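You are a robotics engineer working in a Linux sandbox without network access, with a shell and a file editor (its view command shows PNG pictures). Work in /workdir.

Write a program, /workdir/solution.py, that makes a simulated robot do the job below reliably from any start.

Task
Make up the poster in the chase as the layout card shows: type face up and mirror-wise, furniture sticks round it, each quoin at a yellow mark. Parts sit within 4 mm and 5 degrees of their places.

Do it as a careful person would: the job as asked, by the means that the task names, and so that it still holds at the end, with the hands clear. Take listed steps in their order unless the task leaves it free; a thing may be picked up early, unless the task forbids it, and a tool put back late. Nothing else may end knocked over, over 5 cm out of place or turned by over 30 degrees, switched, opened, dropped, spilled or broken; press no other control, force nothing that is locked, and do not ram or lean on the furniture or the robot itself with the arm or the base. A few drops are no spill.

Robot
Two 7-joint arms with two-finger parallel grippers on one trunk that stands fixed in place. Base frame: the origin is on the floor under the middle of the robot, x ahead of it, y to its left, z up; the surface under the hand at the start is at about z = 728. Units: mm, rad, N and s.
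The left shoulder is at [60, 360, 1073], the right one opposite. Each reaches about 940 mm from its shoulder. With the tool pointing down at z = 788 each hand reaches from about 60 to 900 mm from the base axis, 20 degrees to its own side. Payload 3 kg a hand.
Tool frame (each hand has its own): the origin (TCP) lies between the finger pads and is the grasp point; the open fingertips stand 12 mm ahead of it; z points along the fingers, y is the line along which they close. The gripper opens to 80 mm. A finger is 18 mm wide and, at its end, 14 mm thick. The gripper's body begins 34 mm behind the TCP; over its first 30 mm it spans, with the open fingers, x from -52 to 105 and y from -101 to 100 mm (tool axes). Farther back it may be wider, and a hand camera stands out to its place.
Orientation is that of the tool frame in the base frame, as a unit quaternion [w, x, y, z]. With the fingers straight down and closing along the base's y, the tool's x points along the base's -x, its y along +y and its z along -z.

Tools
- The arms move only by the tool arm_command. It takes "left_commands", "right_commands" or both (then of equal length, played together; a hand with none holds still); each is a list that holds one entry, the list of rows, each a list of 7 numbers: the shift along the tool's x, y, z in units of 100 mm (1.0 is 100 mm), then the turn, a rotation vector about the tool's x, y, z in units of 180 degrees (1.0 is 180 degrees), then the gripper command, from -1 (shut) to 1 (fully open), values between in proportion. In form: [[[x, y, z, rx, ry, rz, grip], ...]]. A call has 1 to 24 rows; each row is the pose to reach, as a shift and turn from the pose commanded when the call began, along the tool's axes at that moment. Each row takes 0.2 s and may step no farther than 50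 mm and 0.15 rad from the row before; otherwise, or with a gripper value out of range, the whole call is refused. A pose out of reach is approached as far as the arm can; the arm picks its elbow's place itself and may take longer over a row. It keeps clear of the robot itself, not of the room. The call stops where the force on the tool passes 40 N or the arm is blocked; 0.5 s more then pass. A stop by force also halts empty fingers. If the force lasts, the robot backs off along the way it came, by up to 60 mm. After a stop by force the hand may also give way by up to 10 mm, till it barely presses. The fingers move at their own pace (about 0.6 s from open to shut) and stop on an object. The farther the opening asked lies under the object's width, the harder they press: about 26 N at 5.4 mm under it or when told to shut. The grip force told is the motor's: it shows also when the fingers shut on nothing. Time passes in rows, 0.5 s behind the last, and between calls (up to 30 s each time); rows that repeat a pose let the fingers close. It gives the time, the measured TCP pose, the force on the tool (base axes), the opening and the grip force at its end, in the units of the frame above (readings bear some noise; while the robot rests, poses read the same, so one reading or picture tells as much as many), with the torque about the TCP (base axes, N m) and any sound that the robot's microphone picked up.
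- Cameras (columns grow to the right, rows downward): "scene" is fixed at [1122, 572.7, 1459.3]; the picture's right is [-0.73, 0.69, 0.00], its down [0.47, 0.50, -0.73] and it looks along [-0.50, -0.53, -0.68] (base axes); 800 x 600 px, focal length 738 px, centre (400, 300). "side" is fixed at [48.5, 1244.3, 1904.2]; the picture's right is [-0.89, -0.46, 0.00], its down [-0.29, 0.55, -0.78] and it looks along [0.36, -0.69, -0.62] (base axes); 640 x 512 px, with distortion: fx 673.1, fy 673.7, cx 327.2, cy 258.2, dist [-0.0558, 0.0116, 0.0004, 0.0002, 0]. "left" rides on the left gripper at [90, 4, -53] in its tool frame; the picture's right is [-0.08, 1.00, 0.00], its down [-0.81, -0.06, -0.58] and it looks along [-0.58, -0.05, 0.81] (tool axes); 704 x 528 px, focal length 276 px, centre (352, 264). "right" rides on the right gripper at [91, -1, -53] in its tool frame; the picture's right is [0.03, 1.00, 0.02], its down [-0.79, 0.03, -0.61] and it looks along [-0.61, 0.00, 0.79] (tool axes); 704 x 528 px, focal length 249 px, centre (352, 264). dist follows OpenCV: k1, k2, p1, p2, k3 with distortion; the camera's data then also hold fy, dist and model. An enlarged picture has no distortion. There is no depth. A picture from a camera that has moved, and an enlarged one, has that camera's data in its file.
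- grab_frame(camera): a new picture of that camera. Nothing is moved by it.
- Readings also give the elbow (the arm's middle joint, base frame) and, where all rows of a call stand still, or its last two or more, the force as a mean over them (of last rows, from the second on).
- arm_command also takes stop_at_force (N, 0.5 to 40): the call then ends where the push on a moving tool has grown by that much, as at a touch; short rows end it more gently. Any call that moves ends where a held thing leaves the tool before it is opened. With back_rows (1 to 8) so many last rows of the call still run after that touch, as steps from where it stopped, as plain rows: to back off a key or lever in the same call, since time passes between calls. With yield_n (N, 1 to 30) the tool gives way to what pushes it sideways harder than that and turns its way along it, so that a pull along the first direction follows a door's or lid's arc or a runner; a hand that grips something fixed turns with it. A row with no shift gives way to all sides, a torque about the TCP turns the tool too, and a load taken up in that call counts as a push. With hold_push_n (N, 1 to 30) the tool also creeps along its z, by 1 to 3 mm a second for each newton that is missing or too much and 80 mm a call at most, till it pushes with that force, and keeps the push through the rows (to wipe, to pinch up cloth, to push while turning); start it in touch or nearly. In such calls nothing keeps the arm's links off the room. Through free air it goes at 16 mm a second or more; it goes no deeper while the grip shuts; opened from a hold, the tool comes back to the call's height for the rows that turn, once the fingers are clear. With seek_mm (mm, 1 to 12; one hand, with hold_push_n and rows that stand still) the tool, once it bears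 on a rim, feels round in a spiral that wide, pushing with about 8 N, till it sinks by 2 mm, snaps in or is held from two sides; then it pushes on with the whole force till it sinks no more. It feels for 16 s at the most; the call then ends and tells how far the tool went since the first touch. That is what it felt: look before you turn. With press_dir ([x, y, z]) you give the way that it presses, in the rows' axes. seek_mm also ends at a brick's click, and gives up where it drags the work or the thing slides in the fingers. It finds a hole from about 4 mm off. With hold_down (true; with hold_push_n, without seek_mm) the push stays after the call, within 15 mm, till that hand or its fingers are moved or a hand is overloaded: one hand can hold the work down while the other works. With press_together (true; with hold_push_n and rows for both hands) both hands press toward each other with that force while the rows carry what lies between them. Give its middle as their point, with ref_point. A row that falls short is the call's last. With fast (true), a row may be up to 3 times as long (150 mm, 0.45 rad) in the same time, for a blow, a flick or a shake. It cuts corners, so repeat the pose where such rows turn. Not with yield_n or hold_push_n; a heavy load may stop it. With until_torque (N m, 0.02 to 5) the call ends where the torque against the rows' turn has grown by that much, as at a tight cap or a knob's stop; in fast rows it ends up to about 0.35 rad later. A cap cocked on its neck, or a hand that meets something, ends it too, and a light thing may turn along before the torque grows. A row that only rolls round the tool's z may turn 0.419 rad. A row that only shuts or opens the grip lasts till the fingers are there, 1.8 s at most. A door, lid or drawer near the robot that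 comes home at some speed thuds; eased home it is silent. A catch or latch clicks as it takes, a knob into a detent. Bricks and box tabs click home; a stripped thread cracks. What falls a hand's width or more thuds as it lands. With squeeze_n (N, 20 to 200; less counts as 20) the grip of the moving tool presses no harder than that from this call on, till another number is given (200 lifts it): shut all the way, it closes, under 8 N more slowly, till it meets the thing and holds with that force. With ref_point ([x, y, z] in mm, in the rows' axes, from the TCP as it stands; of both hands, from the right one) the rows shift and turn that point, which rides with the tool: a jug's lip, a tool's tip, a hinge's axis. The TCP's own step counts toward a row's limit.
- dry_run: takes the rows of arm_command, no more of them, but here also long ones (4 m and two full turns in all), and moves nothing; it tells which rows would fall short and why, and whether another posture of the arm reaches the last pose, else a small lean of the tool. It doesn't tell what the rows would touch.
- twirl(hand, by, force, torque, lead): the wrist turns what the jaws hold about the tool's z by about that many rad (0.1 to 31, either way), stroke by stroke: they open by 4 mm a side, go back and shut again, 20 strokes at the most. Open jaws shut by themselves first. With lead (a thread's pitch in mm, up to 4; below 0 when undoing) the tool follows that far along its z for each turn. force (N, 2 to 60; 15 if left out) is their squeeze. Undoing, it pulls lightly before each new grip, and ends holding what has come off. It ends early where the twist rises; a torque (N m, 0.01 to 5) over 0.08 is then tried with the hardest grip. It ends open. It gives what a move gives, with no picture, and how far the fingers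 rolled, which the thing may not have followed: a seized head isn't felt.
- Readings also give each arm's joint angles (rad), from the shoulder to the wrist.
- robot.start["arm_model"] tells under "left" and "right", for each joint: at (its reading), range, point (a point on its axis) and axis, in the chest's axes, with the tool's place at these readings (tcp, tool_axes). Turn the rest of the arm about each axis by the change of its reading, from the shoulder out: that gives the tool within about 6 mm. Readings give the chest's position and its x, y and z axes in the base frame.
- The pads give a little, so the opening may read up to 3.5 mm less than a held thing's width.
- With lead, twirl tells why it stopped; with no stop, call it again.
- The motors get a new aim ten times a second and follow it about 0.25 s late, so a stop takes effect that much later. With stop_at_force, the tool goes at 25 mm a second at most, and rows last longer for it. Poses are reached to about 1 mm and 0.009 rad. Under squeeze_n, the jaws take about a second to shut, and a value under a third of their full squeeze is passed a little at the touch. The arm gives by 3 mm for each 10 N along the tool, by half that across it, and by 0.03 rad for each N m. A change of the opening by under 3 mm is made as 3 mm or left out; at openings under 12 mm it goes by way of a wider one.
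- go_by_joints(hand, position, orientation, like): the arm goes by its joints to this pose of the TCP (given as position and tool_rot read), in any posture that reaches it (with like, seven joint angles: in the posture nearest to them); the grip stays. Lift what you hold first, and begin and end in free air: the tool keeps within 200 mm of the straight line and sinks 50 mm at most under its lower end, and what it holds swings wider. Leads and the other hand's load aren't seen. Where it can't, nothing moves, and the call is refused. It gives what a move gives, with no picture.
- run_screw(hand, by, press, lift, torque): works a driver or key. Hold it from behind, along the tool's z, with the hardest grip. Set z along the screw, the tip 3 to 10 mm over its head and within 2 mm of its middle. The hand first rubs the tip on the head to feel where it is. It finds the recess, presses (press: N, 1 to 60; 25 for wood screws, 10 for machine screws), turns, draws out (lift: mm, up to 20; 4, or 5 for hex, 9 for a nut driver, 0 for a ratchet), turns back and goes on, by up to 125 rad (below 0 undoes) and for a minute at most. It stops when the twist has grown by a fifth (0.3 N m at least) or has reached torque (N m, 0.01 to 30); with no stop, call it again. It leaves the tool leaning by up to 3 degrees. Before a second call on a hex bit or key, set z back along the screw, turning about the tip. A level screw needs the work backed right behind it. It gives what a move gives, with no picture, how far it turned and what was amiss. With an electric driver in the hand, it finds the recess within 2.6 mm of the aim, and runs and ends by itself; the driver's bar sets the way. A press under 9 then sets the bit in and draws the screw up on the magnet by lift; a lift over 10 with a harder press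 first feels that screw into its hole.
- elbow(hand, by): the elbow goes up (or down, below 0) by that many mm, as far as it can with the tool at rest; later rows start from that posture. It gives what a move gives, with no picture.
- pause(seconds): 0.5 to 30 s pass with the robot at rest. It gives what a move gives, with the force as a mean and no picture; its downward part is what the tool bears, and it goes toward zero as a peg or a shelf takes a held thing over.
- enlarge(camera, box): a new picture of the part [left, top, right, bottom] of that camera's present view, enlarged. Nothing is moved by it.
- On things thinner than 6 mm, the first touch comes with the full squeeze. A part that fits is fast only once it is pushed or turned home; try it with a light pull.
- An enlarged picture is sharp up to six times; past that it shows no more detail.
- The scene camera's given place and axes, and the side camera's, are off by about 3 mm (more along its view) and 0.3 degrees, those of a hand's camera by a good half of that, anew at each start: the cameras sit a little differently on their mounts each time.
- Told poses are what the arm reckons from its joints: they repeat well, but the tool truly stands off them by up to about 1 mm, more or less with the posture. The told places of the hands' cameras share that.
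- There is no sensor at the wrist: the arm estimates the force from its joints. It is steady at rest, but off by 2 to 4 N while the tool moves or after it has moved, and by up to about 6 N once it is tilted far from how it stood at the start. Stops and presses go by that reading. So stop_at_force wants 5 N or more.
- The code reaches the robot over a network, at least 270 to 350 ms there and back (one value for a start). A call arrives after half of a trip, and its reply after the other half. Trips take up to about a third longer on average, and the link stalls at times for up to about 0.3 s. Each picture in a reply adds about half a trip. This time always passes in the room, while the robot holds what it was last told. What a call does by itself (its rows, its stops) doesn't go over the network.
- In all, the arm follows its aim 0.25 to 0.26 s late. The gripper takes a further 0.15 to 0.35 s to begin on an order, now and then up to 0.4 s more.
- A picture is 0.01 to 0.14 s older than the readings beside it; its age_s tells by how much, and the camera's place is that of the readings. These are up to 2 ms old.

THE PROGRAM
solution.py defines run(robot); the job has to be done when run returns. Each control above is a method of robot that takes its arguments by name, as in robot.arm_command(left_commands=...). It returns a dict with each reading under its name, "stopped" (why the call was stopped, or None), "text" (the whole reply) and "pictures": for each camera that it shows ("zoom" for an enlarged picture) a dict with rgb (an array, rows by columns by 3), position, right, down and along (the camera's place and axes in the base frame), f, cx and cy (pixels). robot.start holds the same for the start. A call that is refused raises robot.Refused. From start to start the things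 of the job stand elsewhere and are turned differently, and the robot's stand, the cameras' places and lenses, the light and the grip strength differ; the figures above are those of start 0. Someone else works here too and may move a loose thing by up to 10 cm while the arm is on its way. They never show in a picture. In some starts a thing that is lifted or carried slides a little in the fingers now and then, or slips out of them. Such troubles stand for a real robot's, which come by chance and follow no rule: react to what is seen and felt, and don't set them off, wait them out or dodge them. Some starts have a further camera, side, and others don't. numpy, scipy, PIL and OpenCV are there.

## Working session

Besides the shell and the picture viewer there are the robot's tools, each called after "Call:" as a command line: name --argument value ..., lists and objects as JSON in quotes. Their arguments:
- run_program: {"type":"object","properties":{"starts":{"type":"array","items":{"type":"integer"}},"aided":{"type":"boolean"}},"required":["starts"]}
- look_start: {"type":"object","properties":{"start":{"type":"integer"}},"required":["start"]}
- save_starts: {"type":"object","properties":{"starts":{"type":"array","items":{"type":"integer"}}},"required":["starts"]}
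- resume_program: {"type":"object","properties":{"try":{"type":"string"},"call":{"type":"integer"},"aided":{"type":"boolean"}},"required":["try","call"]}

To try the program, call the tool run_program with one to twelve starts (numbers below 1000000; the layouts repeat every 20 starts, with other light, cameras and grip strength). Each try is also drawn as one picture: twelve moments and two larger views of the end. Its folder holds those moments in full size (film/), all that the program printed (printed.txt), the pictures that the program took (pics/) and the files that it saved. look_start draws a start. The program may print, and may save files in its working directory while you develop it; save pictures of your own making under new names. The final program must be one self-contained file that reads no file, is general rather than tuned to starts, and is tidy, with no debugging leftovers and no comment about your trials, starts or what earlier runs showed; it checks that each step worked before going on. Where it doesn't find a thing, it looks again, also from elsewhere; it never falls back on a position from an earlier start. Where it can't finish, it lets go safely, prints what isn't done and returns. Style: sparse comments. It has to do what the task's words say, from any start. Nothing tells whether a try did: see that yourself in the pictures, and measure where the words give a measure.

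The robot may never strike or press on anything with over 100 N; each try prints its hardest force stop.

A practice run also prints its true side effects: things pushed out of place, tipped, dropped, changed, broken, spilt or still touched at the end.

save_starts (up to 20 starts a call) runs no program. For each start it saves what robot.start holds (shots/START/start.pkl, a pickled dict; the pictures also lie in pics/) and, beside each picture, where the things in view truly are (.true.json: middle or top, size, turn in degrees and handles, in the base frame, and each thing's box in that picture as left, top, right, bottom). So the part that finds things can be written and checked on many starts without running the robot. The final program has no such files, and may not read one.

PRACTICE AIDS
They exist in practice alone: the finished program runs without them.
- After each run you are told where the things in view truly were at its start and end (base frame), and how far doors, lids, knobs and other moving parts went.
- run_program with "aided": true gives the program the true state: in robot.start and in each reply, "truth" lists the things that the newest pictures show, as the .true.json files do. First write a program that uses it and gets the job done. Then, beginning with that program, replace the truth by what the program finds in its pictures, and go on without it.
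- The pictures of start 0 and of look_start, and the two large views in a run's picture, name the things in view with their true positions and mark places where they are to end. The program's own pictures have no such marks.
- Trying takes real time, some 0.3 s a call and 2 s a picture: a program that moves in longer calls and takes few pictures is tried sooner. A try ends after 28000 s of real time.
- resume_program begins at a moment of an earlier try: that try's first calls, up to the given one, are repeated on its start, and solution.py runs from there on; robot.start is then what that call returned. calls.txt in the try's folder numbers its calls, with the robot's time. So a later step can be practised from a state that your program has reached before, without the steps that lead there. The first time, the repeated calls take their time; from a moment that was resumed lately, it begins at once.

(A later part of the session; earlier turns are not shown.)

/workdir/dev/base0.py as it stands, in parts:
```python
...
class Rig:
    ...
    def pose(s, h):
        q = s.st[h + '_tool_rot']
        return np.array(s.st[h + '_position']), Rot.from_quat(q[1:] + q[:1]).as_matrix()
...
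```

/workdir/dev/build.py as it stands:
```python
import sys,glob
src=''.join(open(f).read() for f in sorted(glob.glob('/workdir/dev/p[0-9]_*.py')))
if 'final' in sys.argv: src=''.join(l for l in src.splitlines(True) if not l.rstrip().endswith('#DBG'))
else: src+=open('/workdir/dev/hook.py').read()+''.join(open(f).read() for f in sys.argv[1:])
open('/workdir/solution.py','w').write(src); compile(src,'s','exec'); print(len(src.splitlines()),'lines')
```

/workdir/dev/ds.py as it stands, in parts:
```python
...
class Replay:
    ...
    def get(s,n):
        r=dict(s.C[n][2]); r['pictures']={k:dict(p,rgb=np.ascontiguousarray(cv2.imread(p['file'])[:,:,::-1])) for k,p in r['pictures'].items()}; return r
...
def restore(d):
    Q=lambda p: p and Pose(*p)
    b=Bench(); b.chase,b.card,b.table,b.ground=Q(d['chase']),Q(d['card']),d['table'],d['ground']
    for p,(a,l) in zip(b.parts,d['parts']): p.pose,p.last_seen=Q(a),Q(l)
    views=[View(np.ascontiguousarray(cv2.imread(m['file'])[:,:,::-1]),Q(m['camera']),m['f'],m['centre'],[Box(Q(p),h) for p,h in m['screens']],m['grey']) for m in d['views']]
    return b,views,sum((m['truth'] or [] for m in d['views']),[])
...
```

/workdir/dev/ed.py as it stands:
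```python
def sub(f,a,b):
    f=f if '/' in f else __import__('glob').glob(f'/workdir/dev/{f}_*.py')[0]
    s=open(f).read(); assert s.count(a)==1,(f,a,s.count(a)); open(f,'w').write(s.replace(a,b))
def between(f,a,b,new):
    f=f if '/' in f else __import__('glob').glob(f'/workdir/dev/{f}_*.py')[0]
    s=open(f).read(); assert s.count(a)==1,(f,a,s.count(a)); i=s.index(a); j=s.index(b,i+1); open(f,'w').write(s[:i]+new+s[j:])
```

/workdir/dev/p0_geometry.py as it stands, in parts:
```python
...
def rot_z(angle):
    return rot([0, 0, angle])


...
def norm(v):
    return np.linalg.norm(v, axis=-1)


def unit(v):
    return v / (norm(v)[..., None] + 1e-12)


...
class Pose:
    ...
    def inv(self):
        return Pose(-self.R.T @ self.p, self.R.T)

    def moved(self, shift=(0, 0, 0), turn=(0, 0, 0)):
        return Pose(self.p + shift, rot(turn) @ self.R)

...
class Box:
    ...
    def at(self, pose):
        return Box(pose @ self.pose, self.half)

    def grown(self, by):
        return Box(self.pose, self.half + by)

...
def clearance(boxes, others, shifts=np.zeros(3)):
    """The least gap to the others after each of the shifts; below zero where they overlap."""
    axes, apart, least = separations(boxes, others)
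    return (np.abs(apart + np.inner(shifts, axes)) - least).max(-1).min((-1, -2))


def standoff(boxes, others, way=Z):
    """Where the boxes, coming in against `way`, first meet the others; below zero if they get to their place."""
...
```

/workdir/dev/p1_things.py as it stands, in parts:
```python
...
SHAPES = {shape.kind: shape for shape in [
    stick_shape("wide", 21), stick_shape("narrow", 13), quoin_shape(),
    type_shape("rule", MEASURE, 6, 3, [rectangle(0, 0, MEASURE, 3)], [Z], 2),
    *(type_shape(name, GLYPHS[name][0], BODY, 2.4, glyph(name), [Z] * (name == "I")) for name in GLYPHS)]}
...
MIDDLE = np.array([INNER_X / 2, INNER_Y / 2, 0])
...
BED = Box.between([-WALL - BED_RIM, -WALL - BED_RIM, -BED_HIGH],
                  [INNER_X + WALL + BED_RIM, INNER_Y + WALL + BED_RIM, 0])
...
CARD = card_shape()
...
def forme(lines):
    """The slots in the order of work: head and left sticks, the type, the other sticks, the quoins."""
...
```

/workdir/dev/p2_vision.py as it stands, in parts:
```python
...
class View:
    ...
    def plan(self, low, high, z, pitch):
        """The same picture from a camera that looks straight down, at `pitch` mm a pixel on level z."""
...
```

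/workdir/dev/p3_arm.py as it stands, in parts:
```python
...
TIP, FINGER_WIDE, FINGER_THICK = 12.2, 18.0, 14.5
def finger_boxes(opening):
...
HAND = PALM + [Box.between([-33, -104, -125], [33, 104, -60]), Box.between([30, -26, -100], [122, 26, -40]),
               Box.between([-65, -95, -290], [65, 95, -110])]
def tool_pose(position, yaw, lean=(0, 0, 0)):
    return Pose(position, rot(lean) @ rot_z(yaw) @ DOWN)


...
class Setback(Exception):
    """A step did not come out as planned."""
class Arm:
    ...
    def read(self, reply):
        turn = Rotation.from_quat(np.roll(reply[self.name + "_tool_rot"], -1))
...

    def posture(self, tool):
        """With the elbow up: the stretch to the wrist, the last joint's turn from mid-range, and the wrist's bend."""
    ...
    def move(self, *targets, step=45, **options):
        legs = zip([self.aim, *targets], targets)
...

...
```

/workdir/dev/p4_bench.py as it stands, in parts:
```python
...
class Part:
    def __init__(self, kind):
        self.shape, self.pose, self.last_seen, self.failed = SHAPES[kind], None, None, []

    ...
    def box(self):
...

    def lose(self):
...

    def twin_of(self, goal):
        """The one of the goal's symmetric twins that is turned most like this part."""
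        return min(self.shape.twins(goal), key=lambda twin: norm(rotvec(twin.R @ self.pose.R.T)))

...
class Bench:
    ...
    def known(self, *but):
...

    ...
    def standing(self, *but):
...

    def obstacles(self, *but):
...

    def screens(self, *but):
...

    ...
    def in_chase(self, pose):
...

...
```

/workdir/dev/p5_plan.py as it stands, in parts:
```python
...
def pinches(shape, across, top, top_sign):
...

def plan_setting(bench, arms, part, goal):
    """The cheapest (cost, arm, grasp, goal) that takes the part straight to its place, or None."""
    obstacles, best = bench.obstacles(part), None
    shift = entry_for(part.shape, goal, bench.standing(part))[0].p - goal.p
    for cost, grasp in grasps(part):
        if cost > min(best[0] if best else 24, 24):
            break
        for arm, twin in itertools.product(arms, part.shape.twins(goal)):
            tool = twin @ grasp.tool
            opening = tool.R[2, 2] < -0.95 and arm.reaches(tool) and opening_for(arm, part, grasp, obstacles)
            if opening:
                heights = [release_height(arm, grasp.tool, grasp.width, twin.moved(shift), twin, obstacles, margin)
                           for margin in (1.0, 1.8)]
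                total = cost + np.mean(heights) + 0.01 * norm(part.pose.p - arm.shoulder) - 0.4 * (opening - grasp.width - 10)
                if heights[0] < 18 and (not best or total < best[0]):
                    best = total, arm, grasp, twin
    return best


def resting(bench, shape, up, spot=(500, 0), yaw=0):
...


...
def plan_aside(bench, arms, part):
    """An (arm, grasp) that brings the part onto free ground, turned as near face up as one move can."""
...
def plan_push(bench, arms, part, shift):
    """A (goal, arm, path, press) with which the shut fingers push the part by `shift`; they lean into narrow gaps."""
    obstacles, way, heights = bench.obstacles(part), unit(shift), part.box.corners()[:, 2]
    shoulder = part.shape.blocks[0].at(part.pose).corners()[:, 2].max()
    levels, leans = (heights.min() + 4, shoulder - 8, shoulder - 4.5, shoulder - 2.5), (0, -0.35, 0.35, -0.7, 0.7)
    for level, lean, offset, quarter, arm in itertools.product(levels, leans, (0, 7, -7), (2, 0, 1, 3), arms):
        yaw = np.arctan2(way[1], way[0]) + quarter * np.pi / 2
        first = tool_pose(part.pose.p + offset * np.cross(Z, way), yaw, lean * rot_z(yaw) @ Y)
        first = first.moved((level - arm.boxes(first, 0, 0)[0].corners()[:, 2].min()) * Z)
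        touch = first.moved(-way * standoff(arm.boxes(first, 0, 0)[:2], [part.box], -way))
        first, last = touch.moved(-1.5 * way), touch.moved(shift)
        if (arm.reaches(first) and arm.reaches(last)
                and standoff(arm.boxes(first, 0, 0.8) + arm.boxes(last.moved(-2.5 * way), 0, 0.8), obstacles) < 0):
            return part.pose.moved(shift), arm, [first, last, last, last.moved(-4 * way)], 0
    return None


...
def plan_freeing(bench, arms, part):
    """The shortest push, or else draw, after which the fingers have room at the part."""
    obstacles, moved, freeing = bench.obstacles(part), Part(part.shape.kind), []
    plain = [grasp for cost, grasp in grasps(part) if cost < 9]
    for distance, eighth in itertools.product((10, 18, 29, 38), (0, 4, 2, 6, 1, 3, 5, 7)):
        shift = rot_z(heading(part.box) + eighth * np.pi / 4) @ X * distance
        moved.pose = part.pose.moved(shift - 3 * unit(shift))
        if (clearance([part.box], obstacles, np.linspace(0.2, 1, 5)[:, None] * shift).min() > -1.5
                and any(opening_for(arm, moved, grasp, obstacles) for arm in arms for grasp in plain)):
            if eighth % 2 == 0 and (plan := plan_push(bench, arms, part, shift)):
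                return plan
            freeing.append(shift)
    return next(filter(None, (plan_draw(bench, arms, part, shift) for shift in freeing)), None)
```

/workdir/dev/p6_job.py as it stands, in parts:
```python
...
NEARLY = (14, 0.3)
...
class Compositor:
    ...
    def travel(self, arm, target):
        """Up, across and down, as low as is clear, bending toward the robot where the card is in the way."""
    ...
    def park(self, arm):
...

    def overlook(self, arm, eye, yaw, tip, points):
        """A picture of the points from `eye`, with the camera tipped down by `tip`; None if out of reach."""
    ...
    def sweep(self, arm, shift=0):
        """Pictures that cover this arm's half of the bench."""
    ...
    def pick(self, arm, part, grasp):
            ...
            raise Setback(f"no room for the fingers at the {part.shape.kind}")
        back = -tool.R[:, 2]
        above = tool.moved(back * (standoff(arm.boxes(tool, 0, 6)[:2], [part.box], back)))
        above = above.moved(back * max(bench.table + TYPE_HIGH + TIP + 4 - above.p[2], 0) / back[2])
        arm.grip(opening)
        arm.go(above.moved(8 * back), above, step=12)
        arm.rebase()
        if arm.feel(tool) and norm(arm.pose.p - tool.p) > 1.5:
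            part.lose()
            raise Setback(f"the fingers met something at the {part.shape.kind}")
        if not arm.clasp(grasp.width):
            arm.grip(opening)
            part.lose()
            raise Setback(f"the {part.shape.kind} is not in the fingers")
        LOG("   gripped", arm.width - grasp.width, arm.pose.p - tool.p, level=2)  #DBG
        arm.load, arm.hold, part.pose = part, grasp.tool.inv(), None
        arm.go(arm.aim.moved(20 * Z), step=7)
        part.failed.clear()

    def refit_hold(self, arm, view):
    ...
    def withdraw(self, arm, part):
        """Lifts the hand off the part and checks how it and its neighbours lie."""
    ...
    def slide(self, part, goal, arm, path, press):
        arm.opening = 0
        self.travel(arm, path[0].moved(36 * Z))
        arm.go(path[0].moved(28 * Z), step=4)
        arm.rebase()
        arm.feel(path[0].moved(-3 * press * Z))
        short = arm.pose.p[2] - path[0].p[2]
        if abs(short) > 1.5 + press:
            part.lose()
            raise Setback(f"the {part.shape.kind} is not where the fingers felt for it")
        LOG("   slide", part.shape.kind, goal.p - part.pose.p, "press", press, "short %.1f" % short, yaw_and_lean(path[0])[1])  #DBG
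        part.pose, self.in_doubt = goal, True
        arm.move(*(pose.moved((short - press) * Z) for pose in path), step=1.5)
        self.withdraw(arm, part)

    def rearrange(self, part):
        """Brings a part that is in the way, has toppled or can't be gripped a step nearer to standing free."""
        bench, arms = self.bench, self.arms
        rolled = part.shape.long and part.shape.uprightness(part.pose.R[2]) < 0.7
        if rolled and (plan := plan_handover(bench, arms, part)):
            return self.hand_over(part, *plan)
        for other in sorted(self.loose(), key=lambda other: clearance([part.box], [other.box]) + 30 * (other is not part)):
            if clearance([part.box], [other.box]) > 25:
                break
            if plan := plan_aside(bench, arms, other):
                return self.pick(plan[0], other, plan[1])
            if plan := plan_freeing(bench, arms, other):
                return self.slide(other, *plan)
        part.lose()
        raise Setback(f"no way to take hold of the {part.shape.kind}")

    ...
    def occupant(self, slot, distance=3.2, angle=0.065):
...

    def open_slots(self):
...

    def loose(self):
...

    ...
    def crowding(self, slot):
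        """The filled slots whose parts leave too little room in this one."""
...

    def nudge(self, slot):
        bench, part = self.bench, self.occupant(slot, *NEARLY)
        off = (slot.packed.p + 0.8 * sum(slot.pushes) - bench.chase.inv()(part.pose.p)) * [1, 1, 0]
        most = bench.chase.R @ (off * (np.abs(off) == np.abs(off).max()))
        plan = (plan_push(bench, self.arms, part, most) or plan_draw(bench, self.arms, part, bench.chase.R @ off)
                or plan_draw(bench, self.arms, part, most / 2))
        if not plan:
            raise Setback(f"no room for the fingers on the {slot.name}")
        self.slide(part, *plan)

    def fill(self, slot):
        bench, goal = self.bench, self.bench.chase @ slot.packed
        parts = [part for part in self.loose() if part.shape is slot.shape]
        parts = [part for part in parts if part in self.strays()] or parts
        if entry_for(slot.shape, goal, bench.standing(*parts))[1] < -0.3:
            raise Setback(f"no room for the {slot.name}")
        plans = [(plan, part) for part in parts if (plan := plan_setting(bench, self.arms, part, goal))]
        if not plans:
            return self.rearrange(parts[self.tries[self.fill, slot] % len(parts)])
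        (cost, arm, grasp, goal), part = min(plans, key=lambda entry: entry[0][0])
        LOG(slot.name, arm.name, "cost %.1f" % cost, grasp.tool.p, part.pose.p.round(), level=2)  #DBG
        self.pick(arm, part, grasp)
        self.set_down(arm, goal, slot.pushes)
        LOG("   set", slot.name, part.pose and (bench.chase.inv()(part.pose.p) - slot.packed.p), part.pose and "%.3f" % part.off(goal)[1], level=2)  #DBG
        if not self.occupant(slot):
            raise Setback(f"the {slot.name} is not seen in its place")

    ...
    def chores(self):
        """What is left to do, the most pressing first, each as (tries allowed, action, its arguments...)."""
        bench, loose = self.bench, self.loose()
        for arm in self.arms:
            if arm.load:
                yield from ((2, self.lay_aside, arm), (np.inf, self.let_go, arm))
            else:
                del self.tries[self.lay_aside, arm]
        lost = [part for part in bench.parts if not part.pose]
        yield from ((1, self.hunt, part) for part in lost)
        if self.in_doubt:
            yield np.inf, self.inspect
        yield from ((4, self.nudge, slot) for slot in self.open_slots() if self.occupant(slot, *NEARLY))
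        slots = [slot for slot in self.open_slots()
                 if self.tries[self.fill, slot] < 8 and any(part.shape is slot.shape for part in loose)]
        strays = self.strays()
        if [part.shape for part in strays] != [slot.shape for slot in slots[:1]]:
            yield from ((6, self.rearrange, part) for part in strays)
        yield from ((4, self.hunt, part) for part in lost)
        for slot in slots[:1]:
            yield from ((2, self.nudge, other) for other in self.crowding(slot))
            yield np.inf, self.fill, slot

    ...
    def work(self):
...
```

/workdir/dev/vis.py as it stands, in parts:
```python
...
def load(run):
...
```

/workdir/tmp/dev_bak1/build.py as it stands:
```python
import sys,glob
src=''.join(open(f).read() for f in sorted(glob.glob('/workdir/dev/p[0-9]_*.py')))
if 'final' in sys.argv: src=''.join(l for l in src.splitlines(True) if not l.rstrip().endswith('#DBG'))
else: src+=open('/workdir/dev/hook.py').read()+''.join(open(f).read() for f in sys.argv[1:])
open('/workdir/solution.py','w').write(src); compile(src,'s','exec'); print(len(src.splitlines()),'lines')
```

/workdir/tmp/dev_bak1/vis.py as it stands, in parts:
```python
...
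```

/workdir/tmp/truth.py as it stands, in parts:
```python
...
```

View /workdir/tmp/a.png

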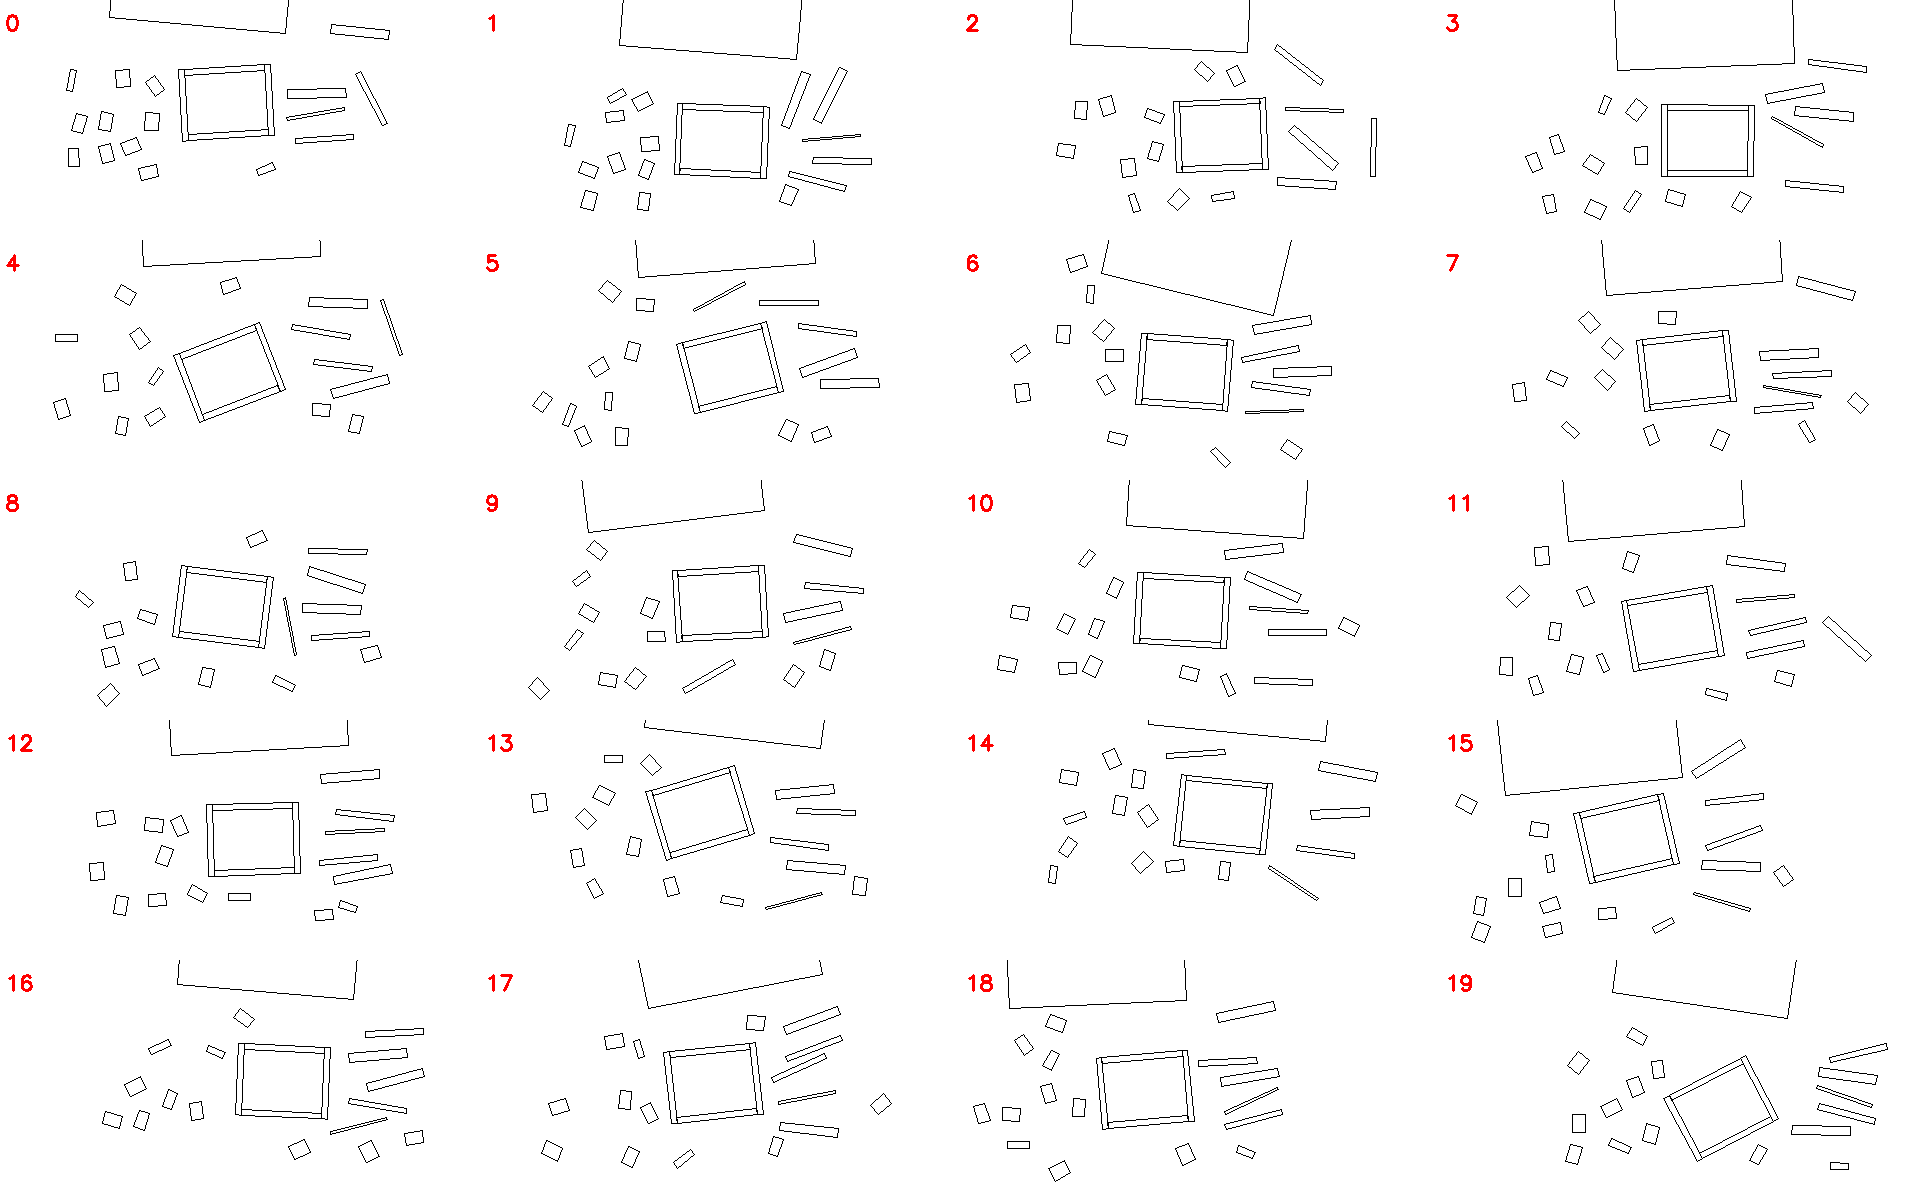

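```bash
cd /workdir && cat > tmp/mock.py <<'E'
# idealised run of the job code: no vision, exact motion
exec(open('dev/ds.py').read())
LINES=[]
def LOG(*a,level=1):
    if level<=1: LINES.append(' '.join(str(x) for x in a))
_p=print
def print(*a): LINES.append(' '.join(str(x) for x in a))
ST=pickle.load(open('shots/0/start.pkl','rb'))
class R:
    start=ST
    class Refused(Exception): pass
JOB=[None]; STAT={}
def play(s,poses,**k):
    b=JOB[0].bench
    for q in poses[::2]+poses[-1:]:
        st,ro,be=s.posture(q)
        if st>716 or abs(ro)>2.85 or be<.3: LINES.append(f'LIMIT {s.name} {st:.0f} {ro:.2f} {be:.2f} {q.p.round()}')
        if q.p[0]>560: STAT['card']=min(STAT.get('card',99),clearance([x.at(q) for x in HAND+finger_boxes(s.opening)],[CARD.screens[0].at(b.card)]))
    s.pose=s.aim=poses[-1]; s.width=s.span if s.load else s.opening
Arm.play=play; Arm.look=lambda s,p:1
def clasp(s,w): s.span=s.width=w; s.opening=w-6; return True
Arm.clasp=clasp; Arm.wound_up=lambda s:False
Bench.refresh=lambda *a:None; Bench.refit_chase=lambda *a:True; Bench.align=lambda *a:True
Compositor.refit_hold=lambda *a:None
def hunt(s,p): p.pose=p.last_seen; s.tries[s.hunt,p]=0
Compositor.hunt=hunt
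def survey(s):
    b=s.bench
    for a in s.arms: s.park(a)
    for a in s.arms:
        n=len(s.sweep(a))
        if n<4: LINES.append(f'SWEEP {a.name} {n}')
    for arm in s.arms:
        middle=b.chase(MIDDLE); n=[]
        for turn in (0,1.4,2.8):
            yaw=b.chase.yaw+np.pi/2-arm.side*turn
            n.append(s.overlook(arm,middle+rot_z(yaw)@[-75,0,165],yaw,.1,None))
        if not all(n): LINES.append(f'CALIB {arm.name} {n}')
        s.travel(arm,tool_pose(middle+TIP*Z,b.chase.yaw+np.pi/2-arm.side*np.pi/2))
    s.slots=forme([['T','N','I','R','P'],['star','E','L','A','S']])
    corners=np.vstack([box.corners() for box in [BED.at(b.chase)]+[p.box for p in b.known()]])
    b.ground=cv2.convexHull(corners[:,:2].astype(np.float32))
Compositor.survey=survey
B=pickle.load(open('tmp/b_all.pkl','rb'))
def bench(s,rng,moves=0):
    d=B[s]
    if not d['card']: d['card']=(np.array([836,153,d['table']]),rot_z(-np.pi/2))
    b=restore(d)[0]
    for p in b.parts:
        while not p.pose:
            q=resting(b,p.shape,Z,(rng.uniform(420,700),rng.uniform(-300,400)),rng.uniform(0,6.3))
            if clearance([p.shape.box.at(q)],b.standing())>25 and not b.in_chase(q): p.pose=q
    for _ in range(moves):
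        p=b.parts[rng.integers(17)]
        for _ in range(30):
            q=p.pose.moved(rot_z(rng.uniform(0,6.3))@X*rng.uniform(30,100),Z*rng.normal(0,.3))
            if clearance([p.shape.box.at(q)],b.standing(p)+[BED.grown([0,0,20]).at(b.chase)])>6 and 360<q.p[0]<860: p.pose=q; break
    return b
def go(b):
    LINES.clear(); STAT.clear(); job=JOB[0]=Compositor(R); job.bench=b; job.work(); return job
if __name__=='__main__':
    moves=int(sys.argv[1])
    for s in eval(sys.argv[2]):
        t0=time.time(); go(bench(s%20,np.random.default_rng(s),moves))
        L=[l for l in LINES if not l.startswith(('CHORE inspect','open','The forme','SETBACK','CHORE lay_a'))]
        L=[l for i,l in enumerate(L) if not (l.startswith('LIMIT') and i and L[i-1].startswith('LIMIT'))]
        _p(s,'%.0fs'%(time.time()-t0),'card %.1f'%STAT['card'],' | '.join(l.strip()[:60] for l in (L if len(L)<9 else L[:6]+['...']+L[-1:])))
E
timeout 550 python3 tmp/mock.py 0 "range(20)"
```

```text
0 17s card 13.3 
1 17s card 14.9 
2 17s card 9.5 
3 16s card 9.6 
4 17s card 9.3 
5 16s card 9.4 
6 19s card 9.0 aside wide [0. 0. 1.] [420.    80.   735.35] | CHORE fill ['head stick'] 2
7 19s card 13.3 
8 17s card 41.7 
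9 16s card 9.3 
10 17s card 8.8 aside wide [0. 0. 1.] [ 680.   -180.    738.35] | CHORE fill ['head stick'] 2
11 16s card 7.0 
12 18s card 9.0 
13 18s card 22.6 
14 16s card 16.6 aside narrow [0. 0. 1.] [760.   140.   743.35] | CHORE fill ['right stick'] 2
15 16s card 6.9 aside wide [0. 0. 1.] [ 540.   -120.    742.35] | CHORE fill ['head stick'] 2
16 16s card 26.7 
17 19s card 27.8 
18 16s card 15.4 
19 19s card 21.7 
```

```bash
cd /workdir && cat > tmp/m2.py <<'E'
__name__='x'; exec(open('tmp/mock.py').read())
def LOG(*a,level=1):
    if level<=2: LINES.append(' '.join(str(x) for x in a))
s=int(sys.argv[2]); b=bench(s%20,np.random.default_rng(s),int(sys.argv[1]))
_p(b.card.inv()(b.chase([[21,131.6,0],[160,131.6,0]])))
go(b); _p('\n'.join(LINES[:int(sys.argv[3])]))
E
python3 tmp/m2.py 0 15 45
```

```text
[[-17.43 -83.38  -6.63]
 [120.63 -67.29  -7.29]]
CHORE fill ['left stick'] 1
left stick left cost 18.1 [ 0.   0.  11.2] [ 558. -122.  742.]
   gripped 0.0 [0. 0. 0.]
   entry [1.75 0.   0.  ] gap 1.5 height 10.0
   set left stick [ 0.31 -0.01 -0.07] 0.000
CHORE fill ['head stick'] 1
   gripped 0.0 [0. 0. 0.]
CHORE lay_aside ['right'] 1
   aside wide [0. 0. 1.] [ 540.   -120.    742.35]
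   entry [0. 0. 0.] gap 10.0 height 0.3
CHORE fill ['head stick'] 2
head stick left cost 31.8 [57.42  0.   10.96] [ 540. -120.  742.]
   gripped 0.0 [0. 0. 0.]
   entry [ 2.5 -2.   0. ] gap 2.0 height 12.4
   set head stick [ 0.31 -0.31 -0.08] 0.000
CHORE fill ['sort T'] 1
sort T left cost 8.2 [ 0.    0.   16.35] [464. 310. 746.]
   gripped 0.0 [0. 0. 0.]
   entry [ 2.5 -2.5  0. ] gap 2.2 height 1.1
   set sort T [ 0.3  -0.3  -0.08] 0.000
CHORE fill ['sort N'] 1
sort N left cost 16.7 [-2.42  0.   16.11] [643. 335. 746.]
   gripped 0.0 [0. 0. 0.]
   entry [ 2.5 -2.5  0. ] gap 2.2 height 3.1
   set sort N [ 0.3  -0.3  -0.06] 0.000
CHORE fill ['sort I'] 1
sort I left cost 12.7 [ 0.    0.   16.35] [563. 309. 746.]
   gripped 0.0 [0. 0. 0.]
   entry [ 2.5 -2.5  0. ] gap 2.2 height 1.1
   set sort I [ 0.3  -0.3  -0.05] 0.000
CHORE fill ['sort R'] 1
sort R left cost 8.6 [ 0.    0.   16.35] [506. 392. 746.]
   gripped 0.0 [0. 0. 0.]
   entry [ 2.5 -2.5  0. ] gap 2.2 height 1.2
   set sort R [ 0.3  -0.3  -0.03] 0.000
CHORE fill ['sort P'] 1
sort P left cost 17.7 [ 0.    0.   16.35] [704. 508. 746.]
   gripped 0.0 [0. 0. 0.]
   entry [ 2.5 -2.5  0. ] gap 2.2 height 8.5
   set sort P [ 0.31 -0.31 -0.01] 0.000
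CHORE fill ['rule'] 1
rule right cost 16.2 [ 0.    0.   16.35] [ 472. -100.  746.]
   gripped 0.0 [0. 0. 0.]
   entry [ 2.5 -2.5  0. ] gap 2.2 height 8.5
   set rule [ 0.31 -0.31 -0.02] 0.000
```

```bash
cd /workdir && cat > tmp/ed1.py <<'E'
exec(open('dev/ed.py').read())
sub('p5','''def plan_setting(bench, arms, part, goal):''','''def shortfall(bench, slot):
    """How far toward the foot a part must be set down from its slot, for the hand to stay off the card."""
    goal, card = (bench.chase @ slot.packed).moved(10 * Z), [CARD.screens[0].at(bench.card)]
    tools = [goal @ grasp.tool for across in (0, 1) if slot.shape.size[across] < 60
             for grasp in pinches(slot.shape, across, 2, 1) if not grasp.cost]
    return max(min(standoff([box.grown(7).at(tool) for box in HAND], card, -bench.chase.R @ Y) for tool in tools), 0)


def plan_setting(bench, arms, part, goal):''')
sub('p5','''                total = cost + np.mean(heights) + 0.01 * norm(part.pose.p - arm.shoulder) - 0.4 * (opening - grasp.width - 10)
''','''                total = (cost + np.mean(heights) + 0.01 * norm(part.pose.p - arm.shoulder)
                         + 0.4 * (grasp.width + 10 - opening))
''')
sub('p5','''    obstacles, way, heights = bench.obstacles(part), unit(shift), part.box.corners()[:, 2]
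    shoulder = part.shape.blocks[0].at(part.pose).corners()[:, 2].max()
    levels, leans = (heights.min() + 4, shoulder - 8, shoulder - 4.5, shoulder - 2.5), (0, -0.35, 0.35, -0.7, 0.7)
''','''    obstacles, way, body = bench.obstacles(part), unit(shift), part.shape.blocks[0].at(part.pose)
    face = body.pose(body.half * min([*np.eye(3), *-np.eye(3)], key=lambda normal: way @ body.pose.R @ normal))
    bottom, top = face[2] + np.array([-1, 1]) / np.abs(body.pose.R[2] / body.half).max()
    levels = sorted(max(top - depth, bottom + 2.5) for depth in (12, 8, 4.5, 2.5))
    leans = (0, -0.35, 0.35, -0.7, 0.7)
''')
sub('p5','''itertools.product((10, 18, 29, 38), (0, 4, 2, 6, 1, 3, 5, 7))''','''itertools.product((10, 18, 29, 38, 52, 70, 95), (0, 4, 2, 6, 1, 3, 5, 7))''')
sub('p5','''        if (clearance([part.box], obstacles, np.linspace(0.2, 1, 5)[:, None] * shift).min() > -1.5
''','''        if (all(way @ unit(shift) < 0.9 for way in part.stuck)
                and clearance([part.box], obstacles, np.linspace(0.1, 1, 10)[:, None] * shift).min() > -1.5
''')
sub('p4','''self.shape, self.pose, self.last_seen, self.failed = SHAPES[kind], None, None, []''','''self.shape, self.pose, self.last_seen = SHAPES[kind], None, None
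        self.failed, self.stuck = [], []''')
sub('p6','''        part.failed.clear()
''','''        part.failed, part.stuck = [], []
''')
sub('p6','''        part.pose, self.in_doubt = goal, True
        arm.move(*(pose.moved((short - press) * Z) for pose in path), step=1.5)
        self.withdraw(arm, part)
''','''        before, part.pose, self.in_doubt = part.pose, goal, True
        arm.move(*(pose.moved((short - press) * Z) for pose in path), step=1.5)
        self.withdraw(arm, part)
        if not part.pose:
            self.hunt(part)
        if part.pose and norm(part.pose.p - before.p) < 0.2 * norm(goal.p - before.p):
            part.stuck.append(unit(goal.p - before.p))
''')
between('p6','''        for other in sorted(self.loose(), key=lambda other: clearance''','''        part.lose()
        raise Setback(f"no way to take hold''','''        loose, gaps = self.loose(), {other: clearance([part.box], [other.box]) for other in bench.known(part)}
        neighbours = [other for other, gap in gaps.items() if gap < (60 if other in loose else 10)]
        for other in [part] + sorted(neighbours, key=lambda other: (other not in loose, gaps[other])):
            if plan := plan_aside(bench, arms, other):
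                return self.pick(plan[0], other, plan[1])
            if other in loose and (plan := plan_freeing(bench, arms, other)):
                return self.slide(other, *plan)
''')
sub('p6','''    def nudge(self, slot):
        bench, part = self.bench, self.occupant(slot, *NEARLY)
''','''    def nudge(self, slot, part):
        bench = self.bench
''')
sub('p6','''        bench, goal = self.bench, self.bench.chase @ slot.packed
''','''        bench, short = self.bench, shortfall(self.bench, slot)
        goal = bench.chase @ slot.packed.moved(-short * Y)
''')
sub('p6','''        (cost, arm, grasp, goal), part = min''','''        (_, arm, grasp, goal), part = min''')
sub('p6','''"cost %.1f" % cost, grasp.tool.p''','''"short %.1f" % short, grasp.tool.p''')
sub('p6','''        if not self.occupant(slot):
            raise Setback(f"the {slot.name} is not seen''','''        if short > 1 and part.pose:
            self.nudge(slot, part)
        if not self.occupant(slot):
            raise Setback(f"the {slot.name} is not seen''')
sub('p6','''((4, self.nudge, slot) for slot in self.open_slots() if self.occupant(slot, *NEARLY))''','''((4, self.nudge, slot, near) for slot in self.open_slots() if (near := self.occupant(slot, *NEARLY)))''')
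sub('p6','''((2, self.nudge, other) for other in self.crowding(slot))''','''((2, self.nudge, other, self.occupant(other)) for other in self.crowding(slot))''')
E
python3 tmp/ed1.py && grep -n "def hunt" -A16 dev/p6_job.py && timeout 550 python3 tmp/mock.py 0 "[10,14,15]"
```

```text
344:    def hunt(self, part):
345-        bench, turn = self.bench, self.tries[self.hunt, part]
346-        if part.last_seen:
347-            views = self.look_round(part.last_seen.p, 170, (200, 160, 260)[(turn - 1) % 3])
348-            bench.scan_tumbled(part, views, 0.66 if turn == 1 else 0.55)
349-            LOG("   found", part.pose and ("%.2f" % part.belief, part.pose.p - bench.table * Z, part.pose.R[2]))  #DBG
350-            bench.refresh(views, part.last_seen.p, 110)
351-        for arm in self.arms:
352-            if not part.pose and (turn > 1 or not part.last_seen):
353-                self.scan(self.sweep(arm, (0, -70, 70)[turn % 3]))
354-        if part.pose:
355-            self.tries[self.hunt, part] = 0
356-
357-    def recover(self):
358-        for arm in self.arms:
359-            if arm.load and not arm.holds():
360-                arm.unload()
10 17s card 8.8 aside wide [0. 0. 1.] [ 680.   -180.    738.35] | CHORE fill ['head stick'] 2
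14 15s card 16.6 aside narrow [0. 0. 1.] [760.   140.   743.35] | CHORE fill ['right stick'] 2
15 17s card 9.0 aside wide [0. 0. 1.] [ 540.   -120.    742.35] | CHORE fill ['head stick'] 2 | slide wide [14.57  3.28  0.02] press 0 short 0.0 [ 0. -0.  0
```

```bash
cd /workdir && cat > tmp/ed1.py <<'E'
exec(open('dev/ed.py').read())
sub('p6','''        before, part.pose, self.in_doubt = part.pose, goal, True
''','''        part.shoves.append((part.pose.p, unit(goal.p - part.pose.p)))
        part.pose, self.in_doubt = goal, True
''')
sub('p6','''        if not part.pose:
            self.hunt(part)
        if part.pose and norm(part.pose.p - before.p) < 0.2 * norm(goal.p - before.p):
            part.stuck.append(unit(goal.p - before.p))
''','')
sub('p6','''        part.failed, part.stuck = [], []
''','''        part.failed.clear()
''')
sub('p4','self.failed, self.stuck = [], []','self.failed, self.shoves = [], []')
sub('p4','''    def twin_of(self, goal):''','''    def resisted(self, shift):
        return any(norm(start - self.pose.p) < 3 and way @ unit(shift) > 0.9 for start, way in self.shoves)

    def twin_of(self, goal):''')
sub('p5','''all(way @ unit(shift) < 0.9 for way in part.stuck)''','''not part.resisted(shift)''')
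E
python3 tmp/ed1.py && (timeout 570 python3 tmp/mock.py 8 "range(20,50)" > tmp/o1.txt & timeout 570 python3 tmp/mock.py 8 "range(50,80)" > tmp/o2.txt; wait); cat tmp/o1.txt tmp/o2.txt
```

```text
20 18s card 13.3 
21 17s card 14.9 
22 17s card 32.8 
23 19s card 8.4 aside wide [0. 0. 1.] [600.   160.   730.35] | CHORE fill ['head stick'] 2
24 19s card 31.8 
25 18s card 9.4 
26 19s card 8.8 slide wide [  6.6  -37.42   0.  ] press 0 short 0.0 [ 0. -0. | CHORE fill ['head stick'] 2
27 16s card 10.1 
28 15s card 41.7 
29 15s card 11.1 
30 15s card 8.8 aside wide [0. 0. 1.] [ 680.   -180.    738.35] | CHORE fill ['head stick'] 2
31 17s card 7.0 
32 16s card 9.0 
33 16s card 22.6 
34 16s card 10.9 slide narrow [ -9.56 -94.52   0.  ] press 0 short 0.0 [-0.04 | CHORE fill ['right stick'] 2
35 15s card 9.0 aside wide [0. 0. 1.] [ 540.   -120.    742.35] | CHORE fill ['head stick'] 2 | slide wide [14.57  3.28  0.02] press 0 short 0.0 [ 0. -0.  0
36 16s card 26.7 
37 18s card 8.2 slide wide [ 14.85 -93.83   0.  ] press 0 short 0.0 [ 0.05 - | CHORE fill ['head stick'] 2
38 17s card 14.0 
39 20s card 21.7 slide wide [ -7.26 -16.47   0.  ] press 0 short 0.0 [ 0. -0. | CHORE fill ['head stick'] 2
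40 15s card 13.3 
41 16s card 14.9 
42 15s card 9.5 
43 16s card 12.6 
44 15s card 9.3 
45 16s card 9.4 aside narrow [0. 0. 1.] [ 740.   -200.    731.35] | CHORE fill ['right stick'] 2
46 16s card 12.6 aside wide [0. 0. 1.] [ 480.   -180.    735.35] | CHORE fill ['head stick'] 2
47 16s card 13.3 
48 15s card 41.7 
49 15s card 9.3 
50 18s card 8.8 aside wide [0. 0. 1.] [ 680.   -180.    738.35] | CHORE fill ['head stick'] 2
51 19s card 10.2 aside wide [0. 0. 1.] [ 700.   -160.    728.35] | CHORE fill ['head stick'] 2 | aside narrow [0. 0. 1.] [ 600.   -180.    728.35] | CHORE fill ['foot stick'] 2
52 17s card 9.0 
53 16s card 21.8 
54 17s card 10.1 aside narrow [0. 0. 1.] [760.   140.   743.35] | CHORE fill ['right stick'] 2
55 19s card 9.0 aside wide [0. 0. 1.] [ 560.   -120.    742.35] | CHORE fill ['head stick'] 2 | slide wide [14.57  3.28  0.02] press 0 short 0.0 [ 0. -0.  0
56 17s card 11.5 
57 17s card 12.2 
58 14s card 15.4 
59 18s card 21.7 
60 16s card 13.3 aside P [0. 0. 1.] [540. 300. 740.] | CHORE fill ['sort P'] 2
61 16s card 26.4 
62 17s card 11.8 
63 15s card 12.6 
64 17s card 9.3 aside T [0. 0. 1.] [760.  20. 748.] | CHORE fill ['sort T'] 2
65 14s card 10.1 
66 17s card 18.1 
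67 16s card 23.7 
68 18s card 25.3 
69 15s card 9.3 
70 16s card 8.8 aside wide [0. 0. 1.] [ 680.   -180.    738.35] | CHORE fill ['head stick'] 2
71 14s card 10.4 
72 16s card 15.6 
73 16s card 22.6 
74 14s card 9.7 slide narrow [-3.88 94.92  0.  ] press 0 short 0.0 [ 0.01 -0 | CHORE fill ['right stick'] 2
75 15s card 9.0 aside wide [0. 0. 1.] [700.   -80.   742.35] | CHORE fill ['head stick'] 2 | slide wide [14.57  3.28  0.02] press 0 short 0.0 [ 0. -0.  0
76 15s card 26.7 
77 19s card 21.8 slide wide [-9.92 27.25  0.  ] press 0 short 0.0 [ 0. -0.  0 | CHORE fill ['head stick'] 2
78 15s card 9.4 
79 18s card 19.8 
```

```bash
cd /workdir && python3 dev/build.py
```

```text
1675 lines
```

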